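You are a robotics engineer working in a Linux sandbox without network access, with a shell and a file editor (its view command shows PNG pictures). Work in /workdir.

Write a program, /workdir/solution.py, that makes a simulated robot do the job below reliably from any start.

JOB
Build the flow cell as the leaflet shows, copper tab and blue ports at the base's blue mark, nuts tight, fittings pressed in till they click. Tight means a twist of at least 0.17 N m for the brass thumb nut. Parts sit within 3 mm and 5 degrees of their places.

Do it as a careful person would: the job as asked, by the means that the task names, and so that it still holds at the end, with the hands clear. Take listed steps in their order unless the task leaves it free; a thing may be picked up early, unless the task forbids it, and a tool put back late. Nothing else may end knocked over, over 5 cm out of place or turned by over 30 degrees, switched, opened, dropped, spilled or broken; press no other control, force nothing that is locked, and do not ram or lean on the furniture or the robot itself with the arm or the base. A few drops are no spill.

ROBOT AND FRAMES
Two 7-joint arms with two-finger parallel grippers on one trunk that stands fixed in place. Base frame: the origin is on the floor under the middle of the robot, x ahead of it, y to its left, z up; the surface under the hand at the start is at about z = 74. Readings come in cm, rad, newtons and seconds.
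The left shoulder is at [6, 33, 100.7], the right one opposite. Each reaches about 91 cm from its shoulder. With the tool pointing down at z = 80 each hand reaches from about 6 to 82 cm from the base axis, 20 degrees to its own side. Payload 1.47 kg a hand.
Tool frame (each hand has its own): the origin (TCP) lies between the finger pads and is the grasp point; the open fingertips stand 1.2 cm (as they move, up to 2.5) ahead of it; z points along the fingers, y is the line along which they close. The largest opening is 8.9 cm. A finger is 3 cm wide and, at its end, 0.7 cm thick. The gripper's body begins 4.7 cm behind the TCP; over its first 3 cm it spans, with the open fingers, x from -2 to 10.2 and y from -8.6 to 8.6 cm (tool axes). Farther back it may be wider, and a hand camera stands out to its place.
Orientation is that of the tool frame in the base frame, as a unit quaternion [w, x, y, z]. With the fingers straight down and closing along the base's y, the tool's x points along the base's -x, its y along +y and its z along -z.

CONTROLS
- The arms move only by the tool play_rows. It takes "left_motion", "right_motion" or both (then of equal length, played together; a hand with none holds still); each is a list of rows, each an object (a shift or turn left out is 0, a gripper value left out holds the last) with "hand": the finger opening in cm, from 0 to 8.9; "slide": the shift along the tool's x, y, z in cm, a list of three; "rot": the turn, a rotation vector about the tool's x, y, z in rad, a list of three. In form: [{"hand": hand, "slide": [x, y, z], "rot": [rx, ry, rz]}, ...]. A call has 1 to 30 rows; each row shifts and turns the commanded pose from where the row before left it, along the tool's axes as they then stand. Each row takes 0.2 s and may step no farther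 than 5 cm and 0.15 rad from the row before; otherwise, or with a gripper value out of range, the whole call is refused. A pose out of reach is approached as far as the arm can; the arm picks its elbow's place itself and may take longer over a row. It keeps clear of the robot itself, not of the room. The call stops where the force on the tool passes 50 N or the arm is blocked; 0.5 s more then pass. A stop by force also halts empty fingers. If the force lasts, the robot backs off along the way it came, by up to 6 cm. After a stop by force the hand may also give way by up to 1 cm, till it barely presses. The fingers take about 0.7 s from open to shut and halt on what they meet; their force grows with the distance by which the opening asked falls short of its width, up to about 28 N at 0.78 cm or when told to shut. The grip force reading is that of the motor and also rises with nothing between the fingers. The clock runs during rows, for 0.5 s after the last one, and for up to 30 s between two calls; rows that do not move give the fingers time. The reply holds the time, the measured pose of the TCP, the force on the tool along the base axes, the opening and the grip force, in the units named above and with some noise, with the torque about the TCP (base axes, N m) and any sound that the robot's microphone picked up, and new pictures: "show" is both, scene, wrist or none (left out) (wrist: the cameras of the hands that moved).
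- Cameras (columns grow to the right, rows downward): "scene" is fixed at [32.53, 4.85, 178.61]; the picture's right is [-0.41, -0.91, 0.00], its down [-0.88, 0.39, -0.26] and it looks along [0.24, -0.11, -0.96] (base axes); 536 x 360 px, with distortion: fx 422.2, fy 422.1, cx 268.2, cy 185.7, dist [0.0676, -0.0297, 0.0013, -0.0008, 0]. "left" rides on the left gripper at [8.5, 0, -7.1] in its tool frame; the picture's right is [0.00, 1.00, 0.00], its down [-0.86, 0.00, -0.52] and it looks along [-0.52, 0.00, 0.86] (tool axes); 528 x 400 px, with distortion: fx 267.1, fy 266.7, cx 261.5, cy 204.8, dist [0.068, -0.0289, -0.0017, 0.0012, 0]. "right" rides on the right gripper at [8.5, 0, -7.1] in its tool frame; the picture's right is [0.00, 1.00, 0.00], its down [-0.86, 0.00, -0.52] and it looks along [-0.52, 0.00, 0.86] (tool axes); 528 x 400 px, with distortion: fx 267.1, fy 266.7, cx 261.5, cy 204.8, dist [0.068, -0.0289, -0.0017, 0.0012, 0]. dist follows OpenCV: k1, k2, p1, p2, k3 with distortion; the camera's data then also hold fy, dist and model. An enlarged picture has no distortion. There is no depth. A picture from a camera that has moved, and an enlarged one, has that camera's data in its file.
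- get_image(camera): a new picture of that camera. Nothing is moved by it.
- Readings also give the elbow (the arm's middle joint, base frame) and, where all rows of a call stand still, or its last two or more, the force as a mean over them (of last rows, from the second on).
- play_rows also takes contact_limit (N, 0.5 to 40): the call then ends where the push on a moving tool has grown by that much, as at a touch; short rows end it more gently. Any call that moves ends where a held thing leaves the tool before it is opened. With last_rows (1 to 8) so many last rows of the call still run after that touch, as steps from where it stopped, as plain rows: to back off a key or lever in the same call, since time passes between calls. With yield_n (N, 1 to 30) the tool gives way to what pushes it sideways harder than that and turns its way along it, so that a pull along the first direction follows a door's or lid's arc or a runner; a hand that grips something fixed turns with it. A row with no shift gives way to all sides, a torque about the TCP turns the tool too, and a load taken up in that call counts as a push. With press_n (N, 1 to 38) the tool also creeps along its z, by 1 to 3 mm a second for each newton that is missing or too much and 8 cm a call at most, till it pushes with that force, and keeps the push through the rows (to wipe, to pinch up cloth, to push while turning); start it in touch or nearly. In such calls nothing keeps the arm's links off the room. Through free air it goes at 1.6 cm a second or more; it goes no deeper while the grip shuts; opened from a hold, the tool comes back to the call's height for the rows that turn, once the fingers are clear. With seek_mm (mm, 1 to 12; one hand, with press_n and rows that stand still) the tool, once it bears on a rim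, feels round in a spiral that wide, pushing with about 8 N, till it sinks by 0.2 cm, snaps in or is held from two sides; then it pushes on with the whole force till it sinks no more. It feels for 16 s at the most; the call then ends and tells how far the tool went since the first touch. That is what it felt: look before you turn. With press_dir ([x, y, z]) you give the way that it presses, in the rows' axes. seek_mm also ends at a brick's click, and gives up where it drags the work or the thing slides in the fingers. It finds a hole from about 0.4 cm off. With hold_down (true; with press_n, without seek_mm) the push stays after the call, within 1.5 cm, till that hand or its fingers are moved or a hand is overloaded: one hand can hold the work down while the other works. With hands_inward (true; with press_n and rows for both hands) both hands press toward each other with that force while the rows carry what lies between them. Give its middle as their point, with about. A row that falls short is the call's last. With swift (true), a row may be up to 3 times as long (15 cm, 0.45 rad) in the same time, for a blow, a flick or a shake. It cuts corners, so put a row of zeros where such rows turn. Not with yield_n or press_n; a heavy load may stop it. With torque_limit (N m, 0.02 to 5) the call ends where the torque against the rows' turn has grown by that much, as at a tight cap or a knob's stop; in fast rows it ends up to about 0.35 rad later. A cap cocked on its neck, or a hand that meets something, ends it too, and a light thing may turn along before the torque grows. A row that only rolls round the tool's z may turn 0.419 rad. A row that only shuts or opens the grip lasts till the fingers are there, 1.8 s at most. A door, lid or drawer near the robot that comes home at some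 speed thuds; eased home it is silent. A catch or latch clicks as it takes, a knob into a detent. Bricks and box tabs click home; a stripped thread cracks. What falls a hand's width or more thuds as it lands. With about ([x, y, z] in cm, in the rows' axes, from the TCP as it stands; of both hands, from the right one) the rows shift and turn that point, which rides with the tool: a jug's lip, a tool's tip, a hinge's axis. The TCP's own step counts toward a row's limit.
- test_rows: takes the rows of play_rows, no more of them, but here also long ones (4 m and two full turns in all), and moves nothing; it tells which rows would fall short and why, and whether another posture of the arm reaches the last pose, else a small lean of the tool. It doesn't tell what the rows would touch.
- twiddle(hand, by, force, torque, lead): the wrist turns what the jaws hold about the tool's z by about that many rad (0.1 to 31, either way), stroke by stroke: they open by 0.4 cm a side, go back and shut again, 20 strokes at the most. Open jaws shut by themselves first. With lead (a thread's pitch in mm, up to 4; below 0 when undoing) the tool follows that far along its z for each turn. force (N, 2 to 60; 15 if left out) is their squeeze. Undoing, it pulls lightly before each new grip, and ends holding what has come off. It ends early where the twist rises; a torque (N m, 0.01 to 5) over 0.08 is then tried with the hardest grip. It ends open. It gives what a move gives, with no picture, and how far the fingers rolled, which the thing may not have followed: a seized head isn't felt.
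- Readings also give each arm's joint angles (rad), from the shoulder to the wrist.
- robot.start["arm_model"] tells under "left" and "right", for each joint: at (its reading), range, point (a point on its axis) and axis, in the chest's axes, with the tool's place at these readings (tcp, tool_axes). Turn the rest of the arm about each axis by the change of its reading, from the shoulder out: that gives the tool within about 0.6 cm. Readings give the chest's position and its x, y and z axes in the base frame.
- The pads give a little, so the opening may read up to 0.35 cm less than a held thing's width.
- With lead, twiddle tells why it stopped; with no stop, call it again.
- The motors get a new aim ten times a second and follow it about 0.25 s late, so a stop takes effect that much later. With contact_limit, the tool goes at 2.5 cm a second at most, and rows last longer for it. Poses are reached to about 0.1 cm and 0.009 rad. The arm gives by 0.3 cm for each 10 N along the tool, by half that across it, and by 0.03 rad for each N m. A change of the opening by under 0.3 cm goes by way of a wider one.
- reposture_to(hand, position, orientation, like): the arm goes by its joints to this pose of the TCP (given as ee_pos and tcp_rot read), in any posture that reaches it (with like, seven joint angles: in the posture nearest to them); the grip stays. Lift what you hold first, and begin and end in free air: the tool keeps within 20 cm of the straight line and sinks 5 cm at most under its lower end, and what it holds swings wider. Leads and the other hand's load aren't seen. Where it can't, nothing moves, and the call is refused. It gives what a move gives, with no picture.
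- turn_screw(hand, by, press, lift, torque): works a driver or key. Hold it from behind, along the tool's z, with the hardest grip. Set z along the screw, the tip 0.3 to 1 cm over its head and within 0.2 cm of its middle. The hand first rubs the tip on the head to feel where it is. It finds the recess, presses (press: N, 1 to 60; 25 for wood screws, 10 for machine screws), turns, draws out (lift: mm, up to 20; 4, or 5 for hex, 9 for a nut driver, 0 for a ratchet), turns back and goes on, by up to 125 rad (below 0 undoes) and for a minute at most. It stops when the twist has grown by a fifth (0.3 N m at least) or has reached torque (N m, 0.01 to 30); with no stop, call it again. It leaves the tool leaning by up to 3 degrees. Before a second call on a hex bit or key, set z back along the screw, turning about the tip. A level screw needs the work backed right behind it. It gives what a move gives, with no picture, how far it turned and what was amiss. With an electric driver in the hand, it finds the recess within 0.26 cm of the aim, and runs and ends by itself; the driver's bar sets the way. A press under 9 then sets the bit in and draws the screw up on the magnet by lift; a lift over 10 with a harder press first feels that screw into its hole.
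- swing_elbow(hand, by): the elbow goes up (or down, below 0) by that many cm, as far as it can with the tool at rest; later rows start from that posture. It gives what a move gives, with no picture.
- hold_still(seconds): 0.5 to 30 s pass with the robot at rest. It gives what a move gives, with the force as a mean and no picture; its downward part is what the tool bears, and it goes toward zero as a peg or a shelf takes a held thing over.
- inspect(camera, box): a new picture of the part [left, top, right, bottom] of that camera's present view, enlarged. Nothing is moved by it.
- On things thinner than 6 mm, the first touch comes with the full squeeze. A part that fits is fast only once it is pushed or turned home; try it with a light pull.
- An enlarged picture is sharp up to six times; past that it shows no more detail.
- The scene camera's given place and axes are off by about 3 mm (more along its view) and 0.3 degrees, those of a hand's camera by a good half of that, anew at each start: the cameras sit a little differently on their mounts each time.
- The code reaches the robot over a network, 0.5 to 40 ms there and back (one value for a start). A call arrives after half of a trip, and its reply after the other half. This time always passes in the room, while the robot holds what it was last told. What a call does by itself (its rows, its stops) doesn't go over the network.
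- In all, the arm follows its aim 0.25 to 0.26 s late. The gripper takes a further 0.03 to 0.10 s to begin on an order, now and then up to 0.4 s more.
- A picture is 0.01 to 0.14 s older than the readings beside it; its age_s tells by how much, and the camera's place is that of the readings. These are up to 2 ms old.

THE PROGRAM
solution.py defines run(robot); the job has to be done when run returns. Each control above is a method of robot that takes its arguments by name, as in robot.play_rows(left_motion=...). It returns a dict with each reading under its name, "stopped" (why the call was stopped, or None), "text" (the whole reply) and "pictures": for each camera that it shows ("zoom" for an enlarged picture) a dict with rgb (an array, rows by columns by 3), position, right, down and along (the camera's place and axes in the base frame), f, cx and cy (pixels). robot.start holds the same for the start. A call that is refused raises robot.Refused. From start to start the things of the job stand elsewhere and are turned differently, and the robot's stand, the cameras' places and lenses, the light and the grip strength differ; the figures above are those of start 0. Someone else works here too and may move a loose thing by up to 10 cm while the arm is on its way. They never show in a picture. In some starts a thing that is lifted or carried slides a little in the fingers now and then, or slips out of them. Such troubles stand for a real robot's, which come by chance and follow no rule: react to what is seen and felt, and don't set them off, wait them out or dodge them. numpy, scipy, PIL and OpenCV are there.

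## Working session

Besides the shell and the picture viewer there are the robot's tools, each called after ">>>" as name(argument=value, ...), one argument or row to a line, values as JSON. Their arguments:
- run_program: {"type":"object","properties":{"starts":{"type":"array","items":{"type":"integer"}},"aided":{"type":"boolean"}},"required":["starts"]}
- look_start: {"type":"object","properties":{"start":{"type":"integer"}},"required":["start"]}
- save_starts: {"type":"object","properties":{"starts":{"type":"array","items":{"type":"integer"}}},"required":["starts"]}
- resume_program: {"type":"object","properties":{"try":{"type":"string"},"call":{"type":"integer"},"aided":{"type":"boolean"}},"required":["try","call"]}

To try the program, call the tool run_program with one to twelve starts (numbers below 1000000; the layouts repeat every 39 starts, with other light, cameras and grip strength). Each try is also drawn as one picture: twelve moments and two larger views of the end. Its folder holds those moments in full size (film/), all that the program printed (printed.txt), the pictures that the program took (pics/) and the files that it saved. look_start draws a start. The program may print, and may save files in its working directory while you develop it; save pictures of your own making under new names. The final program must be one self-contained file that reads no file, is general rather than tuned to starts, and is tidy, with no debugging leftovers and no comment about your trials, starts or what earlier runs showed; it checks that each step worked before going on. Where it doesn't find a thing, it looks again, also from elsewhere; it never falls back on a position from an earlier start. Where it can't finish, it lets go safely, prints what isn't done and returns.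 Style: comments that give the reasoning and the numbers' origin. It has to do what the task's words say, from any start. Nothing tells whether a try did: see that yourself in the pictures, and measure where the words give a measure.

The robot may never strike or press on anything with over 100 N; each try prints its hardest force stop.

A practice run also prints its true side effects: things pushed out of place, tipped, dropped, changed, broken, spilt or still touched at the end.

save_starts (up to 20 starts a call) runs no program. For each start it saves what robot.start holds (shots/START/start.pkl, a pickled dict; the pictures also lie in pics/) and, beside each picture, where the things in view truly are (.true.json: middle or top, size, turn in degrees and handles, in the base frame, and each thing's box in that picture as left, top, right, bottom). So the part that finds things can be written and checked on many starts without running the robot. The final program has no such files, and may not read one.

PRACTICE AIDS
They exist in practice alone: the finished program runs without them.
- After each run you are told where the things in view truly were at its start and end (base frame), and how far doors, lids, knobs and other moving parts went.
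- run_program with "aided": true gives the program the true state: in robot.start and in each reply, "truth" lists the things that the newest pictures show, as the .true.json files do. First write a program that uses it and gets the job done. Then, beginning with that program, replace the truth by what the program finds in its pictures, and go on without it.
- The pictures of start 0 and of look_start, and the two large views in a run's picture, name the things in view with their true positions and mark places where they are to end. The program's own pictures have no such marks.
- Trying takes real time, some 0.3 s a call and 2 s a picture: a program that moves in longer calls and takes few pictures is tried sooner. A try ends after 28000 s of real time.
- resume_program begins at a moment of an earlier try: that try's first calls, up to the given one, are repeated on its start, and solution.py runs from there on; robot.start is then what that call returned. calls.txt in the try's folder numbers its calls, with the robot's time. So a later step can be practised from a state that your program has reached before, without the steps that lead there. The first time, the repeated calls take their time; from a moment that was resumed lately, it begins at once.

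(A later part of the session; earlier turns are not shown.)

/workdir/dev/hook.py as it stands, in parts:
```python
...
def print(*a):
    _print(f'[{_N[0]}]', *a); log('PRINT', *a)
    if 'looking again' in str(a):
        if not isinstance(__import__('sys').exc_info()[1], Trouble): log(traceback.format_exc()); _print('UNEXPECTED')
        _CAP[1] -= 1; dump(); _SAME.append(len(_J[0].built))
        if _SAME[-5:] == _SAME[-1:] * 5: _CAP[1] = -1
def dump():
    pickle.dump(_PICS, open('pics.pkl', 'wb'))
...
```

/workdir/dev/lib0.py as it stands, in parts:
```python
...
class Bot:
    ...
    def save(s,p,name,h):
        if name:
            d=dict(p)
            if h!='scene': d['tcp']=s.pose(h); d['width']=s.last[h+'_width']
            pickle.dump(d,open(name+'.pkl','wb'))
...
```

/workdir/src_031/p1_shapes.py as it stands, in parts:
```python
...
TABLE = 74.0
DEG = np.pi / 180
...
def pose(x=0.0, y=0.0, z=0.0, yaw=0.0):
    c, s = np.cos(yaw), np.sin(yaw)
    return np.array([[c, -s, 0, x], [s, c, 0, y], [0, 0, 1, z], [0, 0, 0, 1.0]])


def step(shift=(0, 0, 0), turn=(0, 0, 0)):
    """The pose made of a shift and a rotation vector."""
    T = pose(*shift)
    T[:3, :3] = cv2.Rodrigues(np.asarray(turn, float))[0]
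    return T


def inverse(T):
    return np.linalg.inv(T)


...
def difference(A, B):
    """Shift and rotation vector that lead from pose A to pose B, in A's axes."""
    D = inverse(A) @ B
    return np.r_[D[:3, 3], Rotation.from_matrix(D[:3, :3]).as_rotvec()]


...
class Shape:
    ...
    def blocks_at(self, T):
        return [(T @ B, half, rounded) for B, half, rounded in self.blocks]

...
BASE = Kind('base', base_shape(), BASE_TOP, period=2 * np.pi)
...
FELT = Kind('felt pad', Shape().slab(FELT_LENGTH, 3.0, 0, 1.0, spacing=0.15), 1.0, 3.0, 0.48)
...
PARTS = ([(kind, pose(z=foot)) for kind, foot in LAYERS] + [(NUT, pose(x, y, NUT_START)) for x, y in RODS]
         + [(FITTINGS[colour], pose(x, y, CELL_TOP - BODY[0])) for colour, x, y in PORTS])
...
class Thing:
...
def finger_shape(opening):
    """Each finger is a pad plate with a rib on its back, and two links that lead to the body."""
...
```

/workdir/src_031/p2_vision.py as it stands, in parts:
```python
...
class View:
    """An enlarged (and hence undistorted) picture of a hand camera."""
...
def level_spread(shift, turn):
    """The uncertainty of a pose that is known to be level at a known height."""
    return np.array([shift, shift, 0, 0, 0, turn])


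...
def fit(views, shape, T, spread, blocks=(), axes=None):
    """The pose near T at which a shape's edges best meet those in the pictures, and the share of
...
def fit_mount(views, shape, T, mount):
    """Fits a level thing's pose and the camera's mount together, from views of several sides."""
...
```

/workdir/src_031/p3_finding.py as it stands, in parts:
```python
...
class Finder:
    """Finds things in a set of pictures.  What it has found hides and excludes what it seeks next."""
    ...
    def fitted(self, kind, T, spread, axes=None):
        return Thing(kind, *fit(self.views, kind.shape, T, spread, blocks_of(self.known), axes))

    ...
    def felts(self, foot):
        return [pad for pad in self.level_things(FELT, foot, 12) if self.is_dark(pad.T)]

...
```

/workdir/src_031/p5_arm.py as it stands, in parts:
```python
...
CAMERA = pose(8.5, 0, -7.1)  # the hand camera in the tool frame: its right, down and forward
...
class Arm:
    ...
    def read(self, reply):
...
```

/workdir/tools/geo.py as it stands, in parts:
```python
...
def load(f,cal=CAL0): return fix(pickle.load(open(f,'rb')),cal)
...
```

```bash
cd /workdir; cat src/p6_plan.py; cat dev/hook.py; grep -n "def settled" -A16 src/p4_strays.py; grep -n "def stray" -A30 src/p4_strays.py
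```

```text
# ---------------------------------------------------------------------------------------------
# Choosing grasps
# ---------------------------------------------------------------------------------------------

# Pitches of the tool in degrees.  A pitched tool reaches up to 14 cm farther.  A thing taken
# lying at 55 degrees is upright at 35 degrees the other way, with the hand just off the bench.
DIRECT, FETCH = (0, 4, 8), (0, 8, 16, 24, 32, 45, 55)
UPRIGHT_REACH = 69.5  # from the shoulder, with the fingers straight down and some bend in the elbow
CLEAR = 0.15          # the gap that the hand keeps in a usual grasp
FLATTEST = np.cos(57 * DEG)  # pitched farther, the gripper's body lies on the bench
GRAZE = -0.1          # the gap still taken once a plan is under way; it is within a picture's error
HANDY = pose(50, -22)  # round here the right hand can take any attitude


class Grasp:
    """A tool pose on a thing, with the width between the pads there, how awkward it is, the gap
    that the hand has to keep, and how far the fingers stand out under the thing's foot."""

    def __init__(self, thing, T, width, cost, margin):
        self.T, self.hold, self.width, self.cost, self.margin = T, inverse(T) @ thing.T, width, cost, margin
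        self.under = -place(inverse(self.hold), hand_points(round(width, 1))[0])[:, 2].min()


def is_level(thing):
    return tilt(thing.T) < 1 * DEG


def is_lying(thing):
    return not thing.kind.period and abs(tilt(thing.T) - np.pi / 2) < 12 * DEG


def grasp_pose(point, lowest, yaw, pitch, width):
    """The tool pose with the fingertips' lowest corner at a given height, at which the pads
    meet a thing on a level line that has a given point for its middle."""
    tip, lean, depth = finger_tip(width), abs(pitch) + 1e-9, point[2] - lowest
    behind = min(depth * np.tan(lean), 3.9)
    ahead = min(depth / np.tan(lean), 3.0 / np.cos(lean) - behind)
    along = np.copysign(1, pitch) * (tip * np.sin(lean) - 1.5 * np.cos(lean) + (ahead - behind) / 2)
    z = lowest + tip * np.cos(lean) + 1.5 * np.sin(lean)
    return pose(point[0], point[1], z, yaw) @ pose(x=-along) @ tool(0, pitch)


def usual_grasps(thing, pitches):
    """Grasps across the middle of a level thing, or of a round one on its side.  The least pitch
    that will do is the best."""
    kind, T = thing.kind, thing.T
    for pitch in {side * pitch * DEG for pitch in pitches for side in (1, -1)}:
        if is_lying(thing):  # also off its middle, for the fingers to pass something or the bench
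            points, lowest = kind.middle + np.array([0, 0.3, 0.85, -0.8]), thing.middle()[2] - kind.width / 2 + 0.1
            yaws = np.arctan2(T[1, 2], T[0, 2]) + np.array([0, np.pi])
        elif is_level(thing):
            points = [max(kind.middle, kind.tips + 0.4)]
            lowest = T[2, 3] + kind.tips - (kind.tips > 1) * min(0.4, 1.5 * np.sin(abs(pitch)))
            yaws = heading(T) + np.arange(0, 2 * np.pi - 1e-6, np.pi if kind.period else 15 * DEG)
        else:
            return
        for z, yaw in itertools.product(points, yaws):
            G = grasp_pose(place(T, UP * z), max(lowest, TABLE + 0.02), yaw, pitch, kind.width)
            yield Grasp(thing, G, kind.width, 1.2 * np.sqrt(abs(pitch) / DEG) + 2 * abs(z - points[0]), CLEAR)


def odd_grasps(thing):
    """Any grasp that the fingers can get on a thing that is tilted or hemmed in."""
    kind, T = thing.kind, thing.T
    stances, depths = [(pitch, 0) for pitch in (0, 12, -12, 24, -24, 35, -35, 45, 55)], [0.8, 0.5, 0.33]
    if kind.period:
        depths.append(0.13)  # a round thing would squirt out of so shallow a grip
    else:
        stances += [(pitch, aside) for pitch in (0, 12) for aside in (-1.0, 1.0)]  # by the edge of the pads
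        T = T @ pose(yaw=np.arctan2(T[2, 1], T[2, 0]))  # so that one of its closing lines is level
    for point, axis, width in kind.grips():
        point, axis = place(T, point), T[:3, :3] @ axis
        if abs(axis[2]) > np.sin(47 * DEG):
            continue
        frame, up = pose(*point), unit(UP - axis[2] * axis)
        frame[:3, :3] = np.c_[np.cross(axis, up), axis, up]
        for yaw, (pitch, aside), depth in itertools.product((0, np.pi), stances, depths):
            G = frame @ grasp_pose((0, 0, 0), -depth, yaw, pitch * DEG, width) @ pose(aside)
            hand = place(G, np.concatenate(hand_points(round(opening_for(width), 1))))
            if not overhang(G, width) and distances(hand, thing.blocks()).min() > 0.1:
                # Best are an upright hand, a deep grip near the middle and little to fall when set down.
                grasp = Grasp(thing, G, width, 0.012 * abs(pitch) + 1.5 * abs(axis[2]) + abs(aside), GRAZE / 2)
                grasp.cost += (2 * (0.8 - depth) + 0.25 * np.linalg.norm(point - thing.middle())
                               + 0.4 * (width != kind.width) + np.clip(grasp.under, 0, 1))
                yield grasp


def on_bench(kind, T):
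    """T, raised or lowered so that the thing just touches the bench."""
    return raised(T, TABLE - box_points(kind.shape.blocks_at(T), 0.5)[:, 2].min())


def turned_round(at, attitude=np.eye(4), count=8):
    return [at @ pose(yaw=yaw) @ attitude for yaw in np.arange(count) * 2 * np.pi / count]


def upright_poses(thing, at):
    """On the rails a plate has to lie along them; on the bench any heading will do."""
    return turned_round(at, count=2 if at[2, 3] > TABLE else 8) if thing.kind.period else thing.kind.alike(at)


def halfway_poses(thing, at):
    """For a thing that the hand cannot turn upright in one go: on its side if it is round, else
    tipped so little that it falls flat when it is let go."""
    kind = thing.kind
    if kind.period:
        turns = [step(turn=40 * DEG * np.array(axis)) for axis in ((1, 0, 0), (-1, 0, 0), (0, 1, 0), (0, -1, 0))]
    else:
        level = -np.arctan2(thing.T[2, 1], thing.T[2, 0])
        turns = [step(turn=(0, np.pi / 2, 0)) @ pose(z=-kind.middle, yaw=level + spin)
                 for spin in np.arange(12) * 30 * DEG]
    return [T for turn in turns for T in turned_round(on_bench(kind, at @ turn) @ inverse(turn), turn)]


def unturned_poses(thing, at):
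    """The thing with the same side up as now."""
    return turned_round(at, inverse(at) @ on_bench(thing.kind, pose(*at[:2, 3] - thing.T[:2, 3]) @ thing.T))


def rod_reach(base, arm):
    return max(apart(base @ pose(x, y), pose(*arm.chain.points[0])) for x, y in RODS)


def nearer_place(base, arm, fixtures, parts):
    """Where to draw the base for its rods to be within the arm's reach: not far, not turned by
    much, touching nothing on the way, and leaving the parts round it room for the fingers."""
    outline, choices = box_points(BASE.shape.blocks[:1], 0.6), []

    def gaps(T, things):
        return np.array([distances(place(T, outline), thing.blocks(), 4.0).min() for thing in things])

    least = np.minimum(gaps(base, fixtures + parts) - 0.05, 0.5)
    for length, bearing, turn in itertools.product(np.arange(0.5, 4.6, 0.4), np.arange(120, 285, 15) * DEG,
                                                   np.arange(-24, 25, 8) * DEG):
        way = [pose(share * length * np.cos(bearing), share * length * np.sin(bearing)) @ base
               @ pose(yaw=share * turn) for share in (0.33, 0.67, 1)]
        beyond = max(0, rod_reach(way[-1], arm) - UPRIGHT_REACH)
        if beyond < 0.4 and all((gaps(T, fixtures + parts) > least).all() for T in way):
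            crowding = ((4.0 - gaps(way[-1], parts)) ** 2).sum() + 5 * np.maximum(1 - gaps(way[-1], fixtures), 0).sum()
            choices.append((0.3 * length + abs(turn) + crowding + 20 * beyond, way[-1]))
    if not choices:
        raise Trouble('the base is out of reach and there is no room to draw it nearer')
    return min(choices, key=lambda choice: choice[0])[1]


class Planner:
    """Finds ways to take a thing and put it elsewhere, among the other things as they now stand."""

    def __init__(self, others, failed=()):
        self.blocks, self.failed, self.rated = blocks_of(others), failed, {}

    def rate(self, arm, T, opening, margin=CLEAR):
        """What it costs to come down on a tool pose from the height of travel (infinite where that
        cannot be done), and the joint angles up there."""
        key = arm.name, (T.round(2) + 0.0).tobytes(), opening, margin
        if key not in self.rated:
            self.rated[key] = np.inf, None
            over = drawn_back(T, 3.5)
            gap = hand_gap(T, opening, self.blocks) if -T[2, 2] > FLATTEST else -np.inf
            if gap > margin and all(hand_gap(S, opening, self.blocks) > margin for S in (
                    drawn_back(T, 1), drawn_back(T, 2.5), raised(over, 1.5), raised(over, 5.5))):
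                angles = arm.posture([at_height(over, max(TRAVEL, over[2, 3])), T], self.blocks)
                if angles is not None:
                    cost = 2 * max(0, 1 - gap) + 0.3 * abs(angles[2]) + 0.1 * angles[6] ** 2
                    self.rated[key] = cost, angles
        return self.rated[key]

    def take(self, arm, grasp):
        """What it costs to come down on a grasp and shut the fingers there.  A grasp much like one
        that has just failed is second best; after two failures it is out."""
        failures = sum(np.abs(difference(T, grasp.T) * [1, 1, 1, 4, 4, 4]).max() < 1 for T in self.failed)
        cost = self.rate(arm, grasp.T, opening_for(grasp.width), grasp.margin)[0] + (0, 4, np.inf)[min(failures, 2)]
        return cost if cost < np.inf and hand_gap(grasp.T, grasp.width, self.blocks) > GRAZE else np.inf

    def put(self, arm, kind, hold, width, targets, margin=CLEAR):
        """The best of some targets for a thing that lies in the tool as hold says, or None.  Where
        the fingers stand out under it, it falls the rest, which a fitting on its spigot does not bear."""
        def cost(target):
            T = target @ inverse(hold)
            fall = 0.15 if kind in FITTINGS.values() and tilt(target) < 0.1 else 1.0
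            if -T[2, 2] < FLATTEST or overhang(T, width) > fall:
                return np.inf
            return self.rate(arm, T, opening_for(width, letting_go=True), margin)[0] + overhang(T, width)

        best = min(targets, key=cost, default=None)
        return best if best is not None and cost(best) < np.inf else None

    def transfer(self, kind, grasps, targets, arms):
        """The best arm and grasp with which a thing can be brought to one of the targets, or None."""
        best, least = None, np.inf
        for grasp, arm in itertools.product(sorted(grasps, key=lambda grasp: grasp.cost), arms):
            cost = grasp.cost + 3 * arms.index(arm)
            if cost < least and any(-target[2, :3] @ grasp.hold[2, :3] > FLATTEST for target in targets):
                cost += self.take(arm, grasp)
                if cost < least and self.put(arm, kind, grasp.hold, grasp.width, targets) is not None:
                    best, least = (arm, grasp), cost
        return best

    def free_places(self, kind, slots, near):
        """Where a thing can be set down upright with room round it, nearest first."""
        outline = box_points(kind.shape.blocks, 0.8)
        size = np.linalg.norm(outline[:, :2], axis=1).max()
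        rails = [raised(slot.T, RAIL_TOP) for slot in slots if kind in PLATES]
        for T in sorted(rails, key=lambda T: apart(T, near)):
            if distances(place(raised(T, 0.25), outline), self.blocks).min() > 0.2:
                yield T
        bench = [pose(x, y, TABLE) for x in range(36, 68, 4) for y in range(-40, 21, 4)]
        for T in sorted(bench, key=lambda T: apart(T, near)):
            if distances(place(T, [(0, 0, 0.5), (0, 0, 3)]), self.blocks, 12.0).min() > size + 3:
                yield T

    def detour(self, thing, targets, slots, arms):
        """An arm, a grasp and the poses at which to set a thing down, so that the first of the
        arms can go on from there; or None."""
        kind = thing.kind

        def goes_on(T, pitches, goals):
            return self.transfer(kind, usual_grasps(Thing(kind, T), pitches), goals, arms[:1])

        def upright(at):
            return [T for T in upright_poses(thing, at) if not kind.period or goes_on(T, [0], targets)]

        def halfway(at):
            return [T for T in halfway_poses(thing, at) if kind.period or goes_on(T, FETCH[-1:], kind.alike(at))]

        def places(near, rails=()):
            free = (T for T in self.free_places(kind, rails, near) if apart(T, thing.T) > 2 or not is_level(thing))
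            return itertools.islice((T for T in free if goes_on(T, [0], targets)), 4)

        def stages():
            yield from map(upright, itertools.chain(places(thing.T, slots), places(HANDY), places(thing.T)))
            if not is_level(thing):
                yield from map(halfway, itertools.chain(places(HANDY), places(thing.T)))
                yield from (unturned_poses(thing, at) for at in places(HANDY) if apart(at, thing.T) > 5)

        for grasps in map(list, (usual_grasps(thing, FETCH), odd_grasps(thing))):
            for stops in stages() if any(self.take(arm, g) < np.inf for arm in arms for g in grasps) else []:
                way = self.transfer(kind, grasps, stops, arms)
                if way:
                    return *way, stops
        return None

    def ways_out(self, thing):
        """For each way that a thing is free to slide, the room that it gains and the best shift."""
        points, lengths = box_points(thing.blocks(), 0.5) + 0.25 * UP, np.arange(0, 10.1, 0.5)
        for bearing in np.arange(24) * 15 * DEG:
            shifts = lengths[:, None] * pose(yaw=bearing)[:3, 0]
            gaps = np.array([distances(points + shift, self.blocks, 4.0).min() for shift in shifts])
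            gains = (gaps - gaps[0] - 0.15 * lengths) * (np.minimum.accumulate(gaps) > min(gaps[0], 0) - 0.15)
            if gains.max() > 1:
                yield gains.max(), shifts[gains.argmax()]

    def shove(self, thing, arm):
        """For a thing that is too hemmed in for any grasp: the tool poses by which the shut
        fingertips come up to it and push it into the open; or None."""
        fingers, ways, random = hand_points(0.0)[0], list(self.ways_out(thing)), np.random.default_rng(0)
        floor, best, most = box_points(thing.blocks(), 0.5)[:, 2].min(), None, -np.inf

        def gap(T):
            return distances(place(T, fingers[fingers[:, 2] > 0]), thing.blocks(), 9.0).min()

        for _ in range(1500):
            side = pose(*thing.middle(), random.uniform(0, 2 * np.pi))
            T = tool(random.uniform(0, 2 * np.pi)) @ step(turn=(*random.uniform(-0.7, 0.7, 2), 0))
            T = side @ pose(-9, random.uniform(-1.2, 1.2)) @ T @ pose(z=-finger_tip(0))
            T, inward = raised(T, floor + 0.12 - place(T, fingers)[:, 2].min()), side[:3, 0]
            for _ in range(4):
                T = step(inward * (gap(T) - 0.25)) @ T
            if gap(step(0.8 * inward) @ T) > -0.12 or hand_gap(T, 0.0, self.blocks) < CLEAR:
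                continue  # the fingers would only graze it, or have no room
            touch = step(0.5 * inward) @ T
            for gain, shift in ways:
                squareness = unit(shift) @ inward
                worth = gain + 6 * squareness + tilt(T)
                if squareness > 0.6 and worth > most and all(
                        hand_gap(step(on) @ touch, 0.0, self.blocks) > CLEAR for on in np.linspace(0, shift, 7)):
                    path = [T, touch, step(shift) @ touch]
                    if all(self.rate(arm, S, 0.0)[0] < np.inf for S in path[::2]):
                        best, most = path, worth
        return best


# ======================= development only =======================
import pickle, time, traceback
np.set_printoptions(precision=2, suppress=True, linewidth=200)
_LOG = open('log.txt', 'w', buffering=1); _N = [0]; _PICS = []; _J = []; _T = [0.0]; _TRUTH = [None]; _CAP = [2700, 9]
_print = print; _SAME = []
def log(*a): _print(f'[{_N[0]} {_T[0]:.0f}s]', *a, file=_LOG)
def ps(T): return f'({T[0,3]:.2f} {T[1,3]:.2f} {T[2,3]:.2f} y{heading(T)/DEG:.1f} t{min(tilt(T), np.pi-tilt(T))/DEG:.1f})'
class Spy:
    def __init__(s, robot): s.r = robot; s.start = robot.start; s.Refused = robot.Refused
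    def __getattr__(s, name):
        def f(**k):
            if _T[0] > _CAP[0] or _CAP[1] < 0: raise KeyboardInterrupt('dev cap')
            try: r = getattr(s.r, name)(**k)
            except s.r.Refused as e: log('   REFUSED', name, str(e)[:80], np.round(k.get('position', 0), 1), np.round(k.get('like', 0), 2), getattr(_J[0], k.get('hand', 'right')).angles); raise
            _N[0] += 1; _T[0] = r.get('t', _T[0])
            if r.get('truth'): _TRUTH[0] = r['truth']
            extra = [l[:150] for l in r['text'].split('\n') if not l.startswith(('t:', 'left_', 'right_', 'chest')) and 'allow a turn' not in l]
            h = k.get('hand') or k.get('camera') or ('left' if 'left_motion' in k else 'right')
            if name == 'inspect':
                p = dict(r['pictures']['zoom']); a = getattr(_J[0], h); p['rgb'] = cv2.imencode('.png', p['rgb'])[1]
                _PICS.append(dict(p, n=_N[0], T=a.T, width=a.opening, mount=a.mount, truth=r.get('truth'), hand=h))
            else:
                o = {a: b for a, b in k.items() if a in ('contact_limit', 'press_n', 'seek_mm')}
                log('   ', name[:4], h[0], len(k.get(h + '_motion', [])), o or '', r[h + '_ee_pos'], 'w', r[h + '_width'], 'F', r[h + '_wrist_force'], 'q3 %.1f q7 %.1f' % tuple(np.array(r[h + '_joint angles'])[[2, 6]]), *extra)
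            return r
        return f
def wrapm(cls, name, after):
    old = getattr(cls, name)
    def new(self, *a, **k):
        t = time.process_time()
        try: r = old(self, *a, **k)
        except Trouble as e: raise
        after(self, r, time.process_time() - t, *a, **k); return r
    setattr(cls, name, new)
def true_of(kind, T):
    key = {'gasket': 'gasket', 'flow frame': 'frame', 'thumb nut': 'nut', 'felt pad': 'felt', 'copper cathode': 'copper', 'titanium anode': 'anode'}.get(kind.name, kind.name)
    c = place(T, (0, 0, kind.height / 2)); L = [t for t in _TRUTH[0] or [] if all(w in t['name'] for w in key.split())]
    t = min(L, key=lambda t: np.linalg.norm(c - t['centre']), default=None)
    return t and f"truth d {np.array(t['centre']) - c} yaw {t.get('yaw')} tilt {t.get('tilt')}"
wrapm(Job, 'measure', lambda s, r, dt, f, t, sp, axes=None: log('  measure', t.kind.name, ps(r.T), 'd', difference(t.T, r.T) * [1, 1, 1, 57, 57, 57], 'score %.2f' % r.score))
wrapm(Job, 'choose', lambda s, r, dt, k, tg: log('CHOOSE', k.name, ps(r[0].T), 'fallen' * bool(r[0].fallen), r[1].name, ps(r[2].T), 'w%.1f' % r[2].width, 'odd' * bool(r[2].margin < 0), 'via ' + ps(r[3][0]) if r[3] else 'direct', 'cpu %.1f' % dt))
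wrapm(Job, 'lower', lambda s, r, dt, put, e: log('  LOWER short %.2f' % r, 'off', difference(put, s.right.T)[:2]))
wrapm(Job, 'feel_in', lambda s, r, dt, put, e: log('  FEEL', r, s.right.load and s.right.load.kind.name, 'off', difference(put, s.right.T)[:3]))
wrapm(Job, 'study_base', lambda s, r, dt, v: log('BASE', ps(s.base), 'mount', difference(np.eye(4), s.right.mount) * [1, 1, 1, 1e3, 1e3, 1e3]))
wrapm(Job, 'find_parts', lambda s, r, dt, v: log('SURVEY cpu %.0f' % dt, *['\n      %s %s %.2f' % (t.kind.name, ps(t.T), t.score) for t in [*s.room.values(), *r]]))
wrapm(Job, 'settle', lambda s, r, dt, put: log('  SETTLE short %.2f' % r, 'off', difference(put, s.right.T)[:2]))
wrapm(Job, 'set_down', lambda s, r, dt, *a, **k: log('  SETDOWN', ps(r.T), 'fallen' * bool(r.fallen)))
_CASES = []
def _stray(s, r, dt, kind, point, reach, guesses=()):
    log('STRAY', kind.name, point, reach, len(s.views), 'cpu %.0f' % dt, r and (ps(r.T) + ' T%.0f' % (tilt(r.T) / DEG), '%.2f' % r.score, true_of(kind, r.T)))
    _CASES.append(dict(n=_N[0], kind=kind.name, point=point, reach=reach, guesses=list(guesses), views=[v.n for v in s.views], known=[(t.kind.name, t.T.copy(), t.score) for t in s.known], grey=s.grey, found=r and r.T.copy()))
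    pickle.dump(_CASES, open('cases.pkl', 'wb'))
wrapm(StrayFinder, 'stray', _stray)
wrapm(Arm, 'picture', lambda s, r, dt, box: setattr(r, 'n', _N[0]))
def print(*a):
    _print(f'[{_N[0]}]', *a); log('PRINT', *a)
    if 'looking again' in str(a):
        if not isinstance(__import__('sys').exc_info()[1], Trouble): log(traceback.format_exc()); _print('UNEXPECTED')
        _CAP[1] -= 1; dump(); _SAME.append(len(_J[0].built))
        if _SAME[-5:] == _SAME[-1:] * 5: _CAP[1] = -1
def dump():
    pickle.dump(_PICS, open('pics.pkl', 'wb'))
def state(job):
    f = lambda L: [(t.kind.name, t.T.copy(), t.score, t.fallen) for t in L]
    return dict(n=_N[0], room=f(job.room.values()), slots=f(job.slots), loose=f(job.loose), built=f(job.built.values()), keys=list(job.built), turned=dict(job.turned), tight=job.tight, base=job.base, grey=job.grey, mount=job.right.mount, chains=(job.right.chain.__dict__, job.left.chain.__dict__))
def restore(job, st):
    K = {k.name: k for k in (BASE, END_PLATE, HOLDER, LEAFLET, NUT, FELT, WALL, SLOT, APPARATUS, *PLATES, *FITTINGS.values())}
    def f(L):
        out = [Thing(K[x[0]], x[1], x[2]) for x in L]
        for t, x in zip(out, L): t.fallen = len(x) > 3 and x[3]
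        return out
    job.room = {t.kind: t for t in f(st['room'])}; job.slots = f(st['slots']); job.loose = f(st['loose']); job.built = dict(zip(st.get('keys', range(30)), f(st['built'])))
    job.base, job.grey, job.right.mount, job.surveys = st['base'], st['grey'], st['mount'], 1
    job.turned = st.get('turned', {i: 38.0 for i in job.built}); job.tight = st.get('tight', len(job.built) > 15)
_to_do = Job.to_do; _STATES = {}; _CHOICES = {}
def number(name):
    if name.startswith('part'): i = int(name.split()[1]); return i + (i > 15)
    return {'b': 0, 't': 16, 'p': 21}[name[0]]
def to_do(job):
    for name, action in _to_do(job):
        i = number(name)
        if not WANT(i, name): continue
        def act(i=i, name=name, action=action):
            _STATES.setdefault(i, state(job)); pickle.dump(_STATES, open('states.pkl', 'wb')); log('STEP', i, name); action()
        yield name, act
Job.to_do = to_do
_choose = Job.choose
def choose(job, kind, targets):
    _CHOICES[_N[0]] = dict(state(job), kind=kind.name, targets=targets); pickle.dump(_CHOICES, open('choices.pkl', 'wb'))
    return _choose(job, kind, targets)
Job.choose = choose
_work = Job.work
def work(job):
    _J[:] = [job]
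    if RESUME:
        st = pickle.load(open(RESUME[0], 'rb'))[RESUME[1]]; restore(job, st); _N[0] = st['n']
        survey = job.survey
        def first(): job.survey = survey
        job.survey = first
    _work(job)
Job.work = work
_run = run
def run(robot):
    spy = Spy(robot)
    if RESUME:
        chains = list(pickle.load(open(RESUME[0], 'rb'))[RESUME[1]]['chains'])
        Chain.__init__ = lambda s, start, name: s.__dict__.update(chains[name == 'left'])
    t = time.time()
    try: _run(spy)
    except BaseException: _print(traceback.format_exc()[-250:]); log(traceback.format_exc())
    dump(); print('sim %.0f s, real %.0f s, cpu %.0f s' % (_T[0], time.time() - t, time.process_time()))
201:def settled(thing):
202-    """A pose that is level, or on the bench or the rails, as far as pictures can tell, made exactly so."""
203-    if tilt(thing.T) > (2.5 if thing.kind.period else 6) * DEG:
204-        return thing.T
205-    T = pose(*thing.middle() - UP * thing.kind.middle, heading(thing.T))
206-    floor = min((TABLE, TABLE + RAIL_TOP), key=lambda z: abs(z - T[2, 3]))
207-    return at_height(T, floor) if abs(floor - T[2, 3]) < 0.15 else T
191:    def stray(self, kind, point, reach, guesses=()):
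192-        """The best match for the part, or None."""
193-        if kind.colour:
194-            found = self.round_stray(kind, point, reach)
195-        else:
196-            found = self.flat_stray(kind, [*guesses, *self.flat_guesses(kind, point, reach)])
197-        found = [thing for thing in found if thing.score > 0.42 and self.rests(kind, thing.T, 0.25)]
198-        return max(found, key=lambda thing: thing.score, default=None)
199-
200-
201-def settled(thing):
202-    """A pose that is level, or on the bench or the rails, as far as pictures can tell, made exactly so."""
203-    if tilt(thing.T) > (2.5 if thing.kind.period else 6) * DEG:
204-        return thing.T
205-    T = pose(*thing.middle() - UP * thing.kind.middle, heading(thing.T))
206-    floor = min((TABLE, TABLE + RAIL_TOP), key=lambda z: abs(z - T[2, 3]))
207-    return at_height(T, floor) if abs(floor - T[2, 3]) < 0.15 else T
```

```bash
cd /workdir; cat > tools/r31.py <<'EOF'
import json,glob,os,pickle
import numpy as np
exec(''.join(open(f).read() for f in sorted(glob.glob('src/p*.py'))))
from PIL import Image
np.set_printoptions(precision=2,suppress=True,linewidth=200)
BASES={20:(60.7,-19.3,-102),21:(64.9,-9.2,63),22:(52.9,-12.7,-19),23:(63,-8.8,-158),24:(60.4,-7.6,-23),25:(70.7,-9.2,98),26:(52.3,-8.6,118),27:(63.2,-17.9,-87),28:(58.3,-10.9,-66),29:(60.5,-10.9,-89),30:(62.5,-12.4,-168),31:(65.1,-8.9,-69)}
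def picmap(run):
    calls=[int(l.split()[0]) for l in open(f'runs/{run}/calls.txt') if 'inspect' in l]
    fs=sorted(glob.glob(f'runs/{run}/pics/*_zoom.png'),key=lambda f:int(os.path.basename(f).split('_')[0]))
    return dict(zip(calls,fs))
def meta(f): return json.load(open(f[:-3]+'json'))
def view(f,mount=np.eye(4),opening=8.9):
    p=meta(f); p['rgb']=np.array(Image.open(f).convert('RGB'))
    v=View(p,mount,[]); v.tool=v.given@inverse(CAMERA); v.hand_blocks=finger_shape(opening).blocks_at(v.tool); v.file=f
    return v
def mount_of(s):
    c=f'data/mount31_{s}.pkl'
    if os.path.exists(c): return pickle.load(open(c,'rb'))
    M=picmap(f'031_start{s}'); x,y,a=BASES[s]; T=pose(x,y,TABLE,a*DEG)
    fs=list(M.values())[:14]
    close=[view(f) for f in fs[7:] if abs(np.linalg.norm(np.array(meta(f)['position'])-[x,y,77])-25)<1.5]
    over=[view(f) for f in fs[1:7]]
    grey=np.median(np.concatenate([v.rgb[::4, ::4].reshape(-1, 3) for v in over]), axis=0)
    T=Finder(close+over,grey).fitted(BASE,T,level_spread(0.3,0.02)).T
    T,m,_=fit_mount(close+over,BASE.shape,T,np.eye(4))
    pickle.dump((T,m,grey),open(c,'wb')); return T,m,grey
EOF
cat > /tmp/a.py <<'EOF'
exec(open('tools/r31.py').read())
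from PIL import ImageDraw
FELTS={20:(48.3,-26.2,159),21:(35.1,-6.5,-173),22:(49,-34.2,35),23:(70.7,-44.6,130),24:(43,-14.7,-126),25:(63.4,-19.5,-177),26:(51.6,-44.1,139),27:(58.8,-54.4,-135),28:(55.9,-43.9,18),29:(56.4,-41.5,-162),30:(54.4,-27.2,5),31:(47,-31.6,154)}
for s in BASES:
    T,m,grey=mount_of(s); M=picmap(f'031_start{s}')
    x,y,a=FELTS[s]; out=[]
    for n,f in M.items():
        p=meta(f)
        if p['f']>900 and np.hypot(p['position'][0]-x,p['position'][1]-y)<10:
            v=view(f,m,4.3); F=pose(x,y,TABLE,a*DEG)
            S,sc=fit([v],FELT.shape,F,np.array([.35,.35,0,0,0,.05]))
            if sc>0.4: out.append((n,difference(F,S)[[0,1,5]],round(sc,2)))
    print(s,difference(np.eye(4),m)*[1,1,1,1e3,1e3,1e3],out, [n for n in M if out and n>out[0][0]][:7])
EOF
python3 /tmp/a.py
```

```text
20 [-0.23  0.01 -0.38 -1.84  4.44  1.88] [(160, array([ 0.11, -0.1 ,  0.01]), 0.86)] [168, 180, 183, 191, 200, 211, 223]
21 [-0.12 -0.19 -0.16 -3.7   4.14 -3.55] [(74, array([-0.04, -0.03, -0.  ]), 0.96)] [82, 92, 95, 103, 113, 116, 124]
22 [ 0.11 -0.02  0.17 -5.43  3.04 -0.96] [(73, array([-0.12,  0.07,  0.01]), 0.92)] [81, 89, 92, 100, 108, 111, 119]
23 [ 0.01 -0.1  -0.2  -1.67  1.14  3.16] [(85, array([-0.09, -0.07,  0.01]), 0.76)] [93, 102, 110, 120, 123, 131, 140]
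24 [-0.01 -0.09  0.1  -4.68  1.16 -2.15] [(76, array([-0.06,  0.  ,  0.  ]), 0.82)] [84, 92, 95, 103, 111, 114, 122]
25 [-0.14 -0.04  0.24 -3.31  5.17  3.54] [(86, array([ 0.03, -0.08, -0.01]), 0.94)] [98, 107, 115, 125, 137, 140, 148]
26 [-0.07  0.12  0.34 -1.27 -0.87 -0.09] [] []
27 [ 0.12 -0.07  0.41 -4.34 -0.59  3.9 ] [(73, array([-0.09,  0.03,  0.01]), 0.76)] [82, 91, 99, 107, 110, 118, 128]
28 [-0.02  0.04  0.14 -2.69  1.77  3.29] [] []
29 [-0.04 -0.23 -0.33 -6.12  1.82  4.05] [] []
30 [-0.1  -0.12 -0.38  0.52  0.74  0.73] [(72, array([-0.02, -0.13,  0.  ]), 0.95)] [80, 91, 94, 102, 111, 114, 122]
31 [ 0.08 -0.02 -0.08 -4.88  3.32 -0.91] [(124, array([ 0.04, -0.01, -0.  ]), 0.85)] [132, 140, 143, 151, 161, 172, 175]
```

```bash
cd /workdir; cat > /tmp/b.py <<'EOF'
exec(open('tools/r31.py').read())
from PIL import ImageDraw
CH={20:(168,180),21:(82,92),22:(81,89),23:(93,102),24:(84,92),25:(98,107),27:(82,91),30:(80,91),31:(132,140)}
CH.update({23:(110,120),25:(115,137),27:(99,107)})
ims=[]
for s,(a,b) in CH.items():
    T,m,grey=mount_of(s); M=picmap(f'031_start{s}')
    for n in (a,b):
        im=Image.open(M[n]).convert('RGB'); im=Image.fromarray(((np.array(im)/255.)**0.6*255).astype('uint8')).resize((317,240)); ImageDraw.Draw(im).text((3,3),f'{s}:{n}',fill=(255,255,0)); ims.append(im)
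S=Image.new('RGB',(6*317,3*240))
for i,im in enumerate(ims): S.paste(im,((i%6)*317,(i//6)*240))
S.save('pics/felts.png')
EOF
python3 /tmp/b.py; ls runs | tail -60 | tr '\n' ' '; ls -la runs/*/pics.pkl | awk '{print $5,$9}' | tail -40 | tr '\n' ' '; grep -h -A60 "STEP 3 " runs/0{27,28,29,30}_start*/log.txt | grep -E "LOWER|SETTLE|measure felt" | awk '{$1="";print}' | grep -E "LOWER|SETTLE" | awk '{printf "%s%s ", substr($2,1,1), $4}'
```

```text
025_start5 025_start6 025_start7 025_start8 025_start9 026_start40 026_start45 026_start46 026_start48 026_start51 026_start52 026_start53 026_start54 026_start55 026_start56 026_start57 026_start58 027_start40 027_start41 027_start42 027_start43 027_start44 027_start46 027_start49 027_start51 027_start53 027_start54 027_start55 027_start57 028_start46 029_start44 029_start46 029_start47 029_start50 029_start52 029_start56 030_start78 030_start79 030_start80 030_start81 030_start82 030_start83 030_start85 030_start88 030_start89 030_start91 030_start94 030_start97 031_start20 031_start21 031_start22 031_start23 031_start24 031_start25 031_start26 031_start27 031_start28 031_start29 031_start30 031_start31 39701666 runs/025_start0/pics.pkl 14060899 runs/025_start11/pics.pkl 36789112 runs/025_start12/pics.pkl 21169777 runs/025_start2/pics.pkl 38780713 runs/025_start4/pics.pkl 12162307 runs/025_start5/pics.pkl 12421273 runs/025_start6/pics.pkl 19023126 runs/025_start7/pics.pkl 13406729 runs/025_start9/pics.pkl 21586231 runs/026_start40/pics.pkl 25977401 runs/026_start51/pics.pkl 26703578 runs/026_start53/pics.pkl 30179939 runs/026_start55/pics.pkl 26585714 runs/026_start56/pics.pkl 28270367 runs/026_start57/pics.pkl 39552862 runs/026_start58/pics.pkl 2672519 runs/027_start40/pics.pkl 2792547 runs/027_start41/pics.pkl 2762289 runs/027_start42/pics.pkl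 2674147 runs/027_start43/pics.pkl 7582804 runs/027_start44/pics.pkl 2742287 runs/027_start46/pics.pkl 2621933 runs/027_start49/pics.pkl 2880405 runs/027_start51/pics.pkl 2874293 runs/027_start53/pics.pkl 2717820 runs/027_start54/pics.pkl 2677071 runs/027_start55/pics.pkl 2838751 runs/027_start57/pics.pkl 13439739 runs/028_start46/pics.pkl 31194096 runs/029_start44/pics.pkl 24544443 runs/029_start46/pics.pkl 32605009 runs/029_start47/pics.pkl 27007977 runs/029_start50/pics.pkl 26423328 runs/029_start52/pics.pkl 27625274 runs/029_start56/pics.pkl 29460192 runs/030_start79/pics.pkl 39729470 runs/030_start81/pics.pkl 37830187 runs/030_start83/pics.pkl 24252517 runs/030_start91/pics.pkl 39358800 runs/030_start97/pics.pkl L-0.00 L0.01 L-0.02 L0.22 S-0.10 L0.01 L0.02 L0.12 L-0.02 L0.69 S0.67 L-0.02 L0.31 S-0.00 L0.00 L0.00 L0.55 S0.01 L-0.02 L-0.02 L-0.02 L0.65 S0.63 L0.65 S0.64 L-0.02 L-0.02 
```

View /workdir/pics/felts.png

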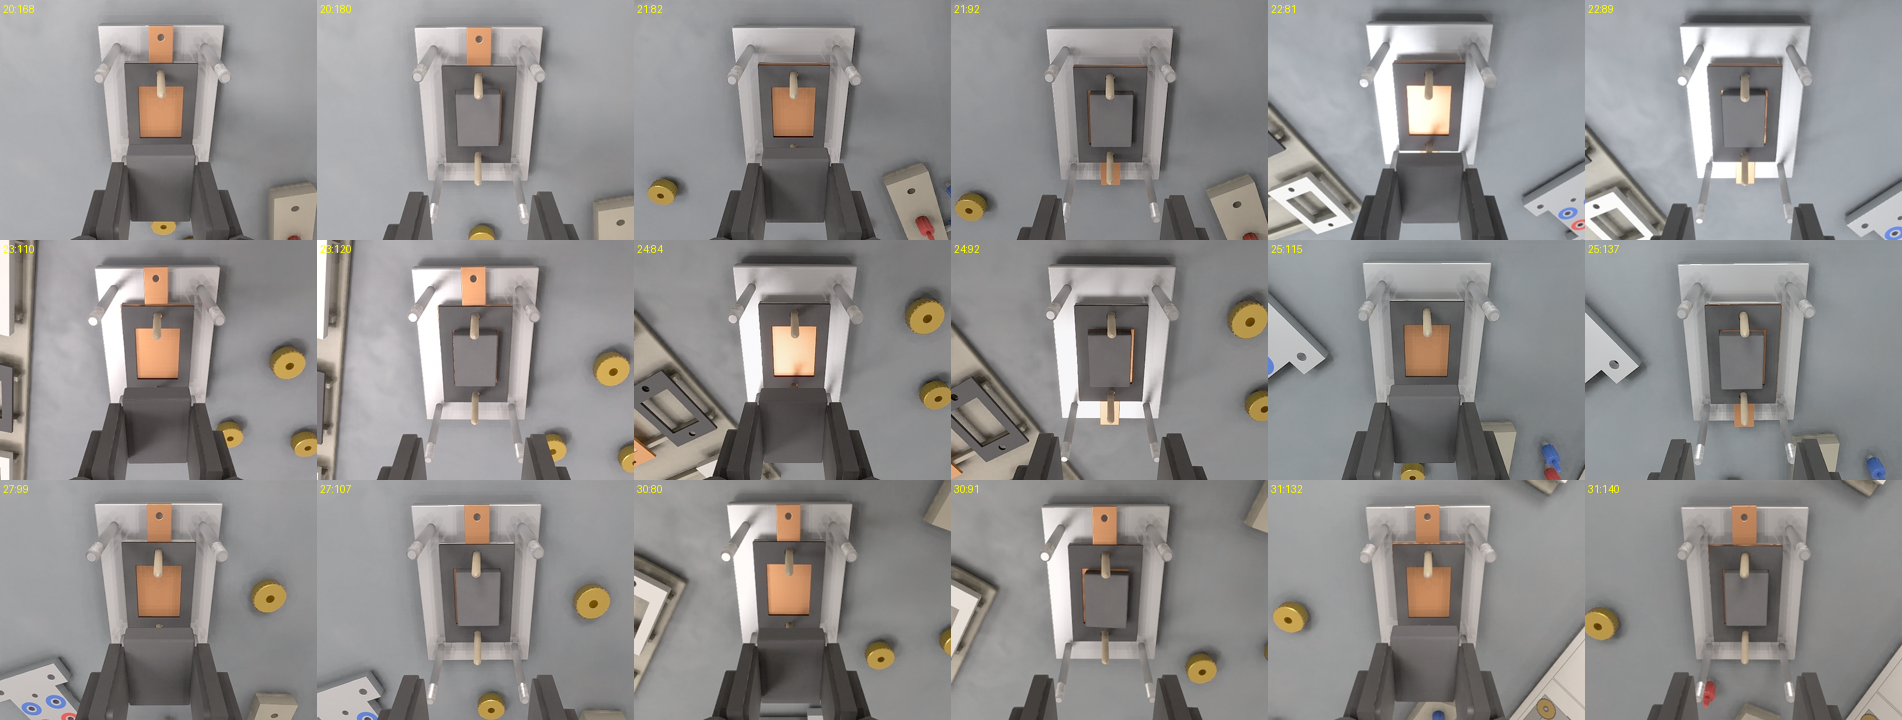

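```bash
cd /workdir; cat > /tmp/c.py <<'EOF'
exec(open('tools/r31.py').read())
CH={20:(168,180),21:(82,92),22:(81,89),23:(110,120),24:(84,92),25:(115,137),27:(99,107),30:(80,91),31:(132,140)}
U=np.array([1,1,1,57,57,57])
def cell(B,k): return [Thing(BASE,B)]+[Thing(kind,B@spot) for kind,spot in PARTS[:k]]
def go(s,ns,opening,B=None):
    T,m,grey=mount_of(s); M=picmap(f'031_start{s}'); vs=[view(M[n],m,opening) for n in ns]
    if s==25: T=pose(66.4,-9.1,TABLE,91*DEG)
    B=Finder(vs,grey).fitted(BASE,T if B is None else B,level_spread(0.5,0.05)).T
    B=Finder(vs,grey,cell(B,3)[1:]).fitted(BASE,B,level_spread(0.15,0.015)); sb=B.score; B=B.T
    F=B@PARTS[2][1]; f=Finder(vs,grey,cell(B,2))
    r=f.fitted(FELT,F,np.array([.15,.15,.15,.05,.05,.03]))
    out=f'{s} {ns} base {sb:.2f} free {difference(F,r.T)*U} {r.score:.2f} |'
    a=0.3/4; b=0.3/3
    for name,H in (('in',np.eye(4)),('+x',step((.2,0,.15),(0,-a,0))),('-x',step((-.2,0,.15),(0,a,0))),('+y',step((0,.2,.15),(b,0,0))),('-y',step((0,-.2,.15),(-b,0,0)))):
        r=f.fitted(FELT,F@H,level_spread(0.07,0.02)); out+=f' {name} {r.score:.2f} {difference(F,r.T)[:2]}'
    print(out); return B
for s,(a,b) in CH.items(): go(s,[b],4.0)
B=None
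for ns in ([256,258,260,262],[357,359,361,363],[462,464,466,468],[566,568,570,572],[670,672,674,676],[773,775,777,779]):
    B=go(20,ns,8.9,B)
EOF
python3 /tmp/c.py
```

```text
20 [180] base 0.78 free [-0.11 -0.01 -0.13 -0.04  2.43  0.3 ] 0.93 | in 0.65 [-0.12 -0.01] +x 0.50 [ 0.07 -0.01] -x 0.76 [-0.25 -0.  ] +y 0.58 [-0.07  0.08] -y 0.57 [-0.08 -0.1 ]
21 [92] base 0.73 free [ 0.05 -0.09 -0.08  0.44 -0.33 -0.1 ] 0.94 | in 0.89 [ 0.07 -0.09] +x 0.69 [ 0.18 -0.07] -x 0.53 [-0.07 -0.08] +y 0.68 [0.1  0.01] -y 0.72 [ 0.1  -0.18]
22 [89] base 0.68 free [ 0.03  0.06 -0.07  0.15 -0.34  0.19] 0.90 | in 0.77 [0.05 0.05] +x 0.66 [0.18 0.01] -x 0.51 [-0.09  0.01] +y 0.68 [0.09 0.14] -y 0.63 [ 0.09 -0.07]
23 [120] base 0.72 free [-0.07  0.01 -0.08 -0.17  2.91 -0.18] 0.92 | in 0.72 [-0.1   0.01] +x 0.62 [0.1  0.01] -x 0.83 [-0.2   0.01] +y 0.65 [-0.08  0.1 ] -y 0.66 [-0.04 -0.08]
24 [92] base 0.66 free [-0.03  0.07 -0.05 -0.07 -1.06  0.48] 0.90 | in 0.81 [-0.02  0.07] +x 0.67 [0.13 0.07] -x 0.56 [-0.14  0.07] +y 0.71 [0.02 0.16] -y 0.58 [ 0.02 -0.06]
25 [137] base 0.75 free [-0.13  0.14 -0.04 -0.67 -0.6   0.22] 0.89 | in 0.78 [-0.11  0.14] +x 0.55 [0.06 0.12] -x 0.48 [-0.21  0.1 ] +y 0.68 [-0.05  0.23] -y 0.55 [-0.07 -0.07]
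27 [107] base 0.74 free [-0.08  0.07 -0.09 -0.29  0.18 -0.16] 0.88 | in 0.86 [-0.11  0.07] +x 0.45 [0.1  0.05] -x 0.70 [-0.22  0.05] +y 0.70 [-0.14  0.16] -y 0.65 [-0.12 -0.04]
30 [91] base 0.72 free [ 0.06  0.07 -0.    1.17 -0.1  -0.46] 0.89 | in 0.82 [0.05 0.05] +x 0.59 [0.15 0.05] -x 0.65 [-0.12  0.05] +y 0.88 [0.   0.14] -y 0.65 [ 0.01 -0.05]
31 [140] base 0.70 free [-0.09  0.08 -0.09 -0.38  0.09 -0.19] 0.94 | in 0.89 [-0.11  0.08] +x 0.46 [0.22 0.08] -x 0.65 [-0.22  0.08] +y 0.72 [-0.14  0.17] -y 0.70 [-0.13 -0.01]
20 [256, 258, 260, 262] base 0.72 free [-0.25  0.02  0.15  0.18  3.66 -0.76] 0.80 | in 0.61 [-0.18  0.02] +x 0.48 [0.08 0.02] -x 0.81 [-0.26  0.01] +y 0.58 [-0.17  0.12] -y 0.48 [-0.05 -0.1 ]
20 [357, 359, 361, 363] base 0.71 free [-0.27  0.05  0.16  0.44  3.96 -0.08] 0.79 | in 0.63 [-0.19  0.04] +x 0.47 [0.06 0.05] -x 0.79 [-0.27  0.04] +y 0.63 [-0.19  0.15] -y 0.47 [-0.06 -0.06]
20 [462, 464, 466, 468] base 0.73 free [-0.27  0.08  0.12  0.35  3.56  0.14] 0.86 | in 0.67 [-0.2   0.07] +x 0.50 [0.06 0.07] -x 0.83 [-0.27  0.07] +y 0.67 [-0.19  0.17] -y 0.50 [-0.06 -0.03]
20 [566, 568, 570, 572] base 0.71 free [-0.25  0.08  0.14  0.44  3.47  0.04] 0.84 | in 0.66 [-0.2   0.08] +x 0.50 [0.08 0.08] -x 0.81 [-0.26  0.07] +y 0.66 [-0.19  0.18] -y 0.49 [-0.06 -0.02]
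20 [670, 672, 674, 676] base 0.72 free [-0.25  0.07  0.13  0.17  3.64  0.27] 0.82 | in 0.67 [-0.19  0.07] +x 0.50 [0.07 0.07] -x 0.81 [-0.26  0.06] +y 0.65 [-0.17  0.17] -y 0.49 [-0.07 -0.04]
20 [773, 775, 777, 779] base 0.73 free [-0.26  0.01  0.12  0.34  3.63 -0.74] 0.80 | in 0.62 [-0.2   0.01] +x 0.46 [0.07 0.03] -x 0.77 [-0.27  0.  ] +y 0.59 [-0.18  0.14] -y 0.49 [-0.06 -0.1 ]
```

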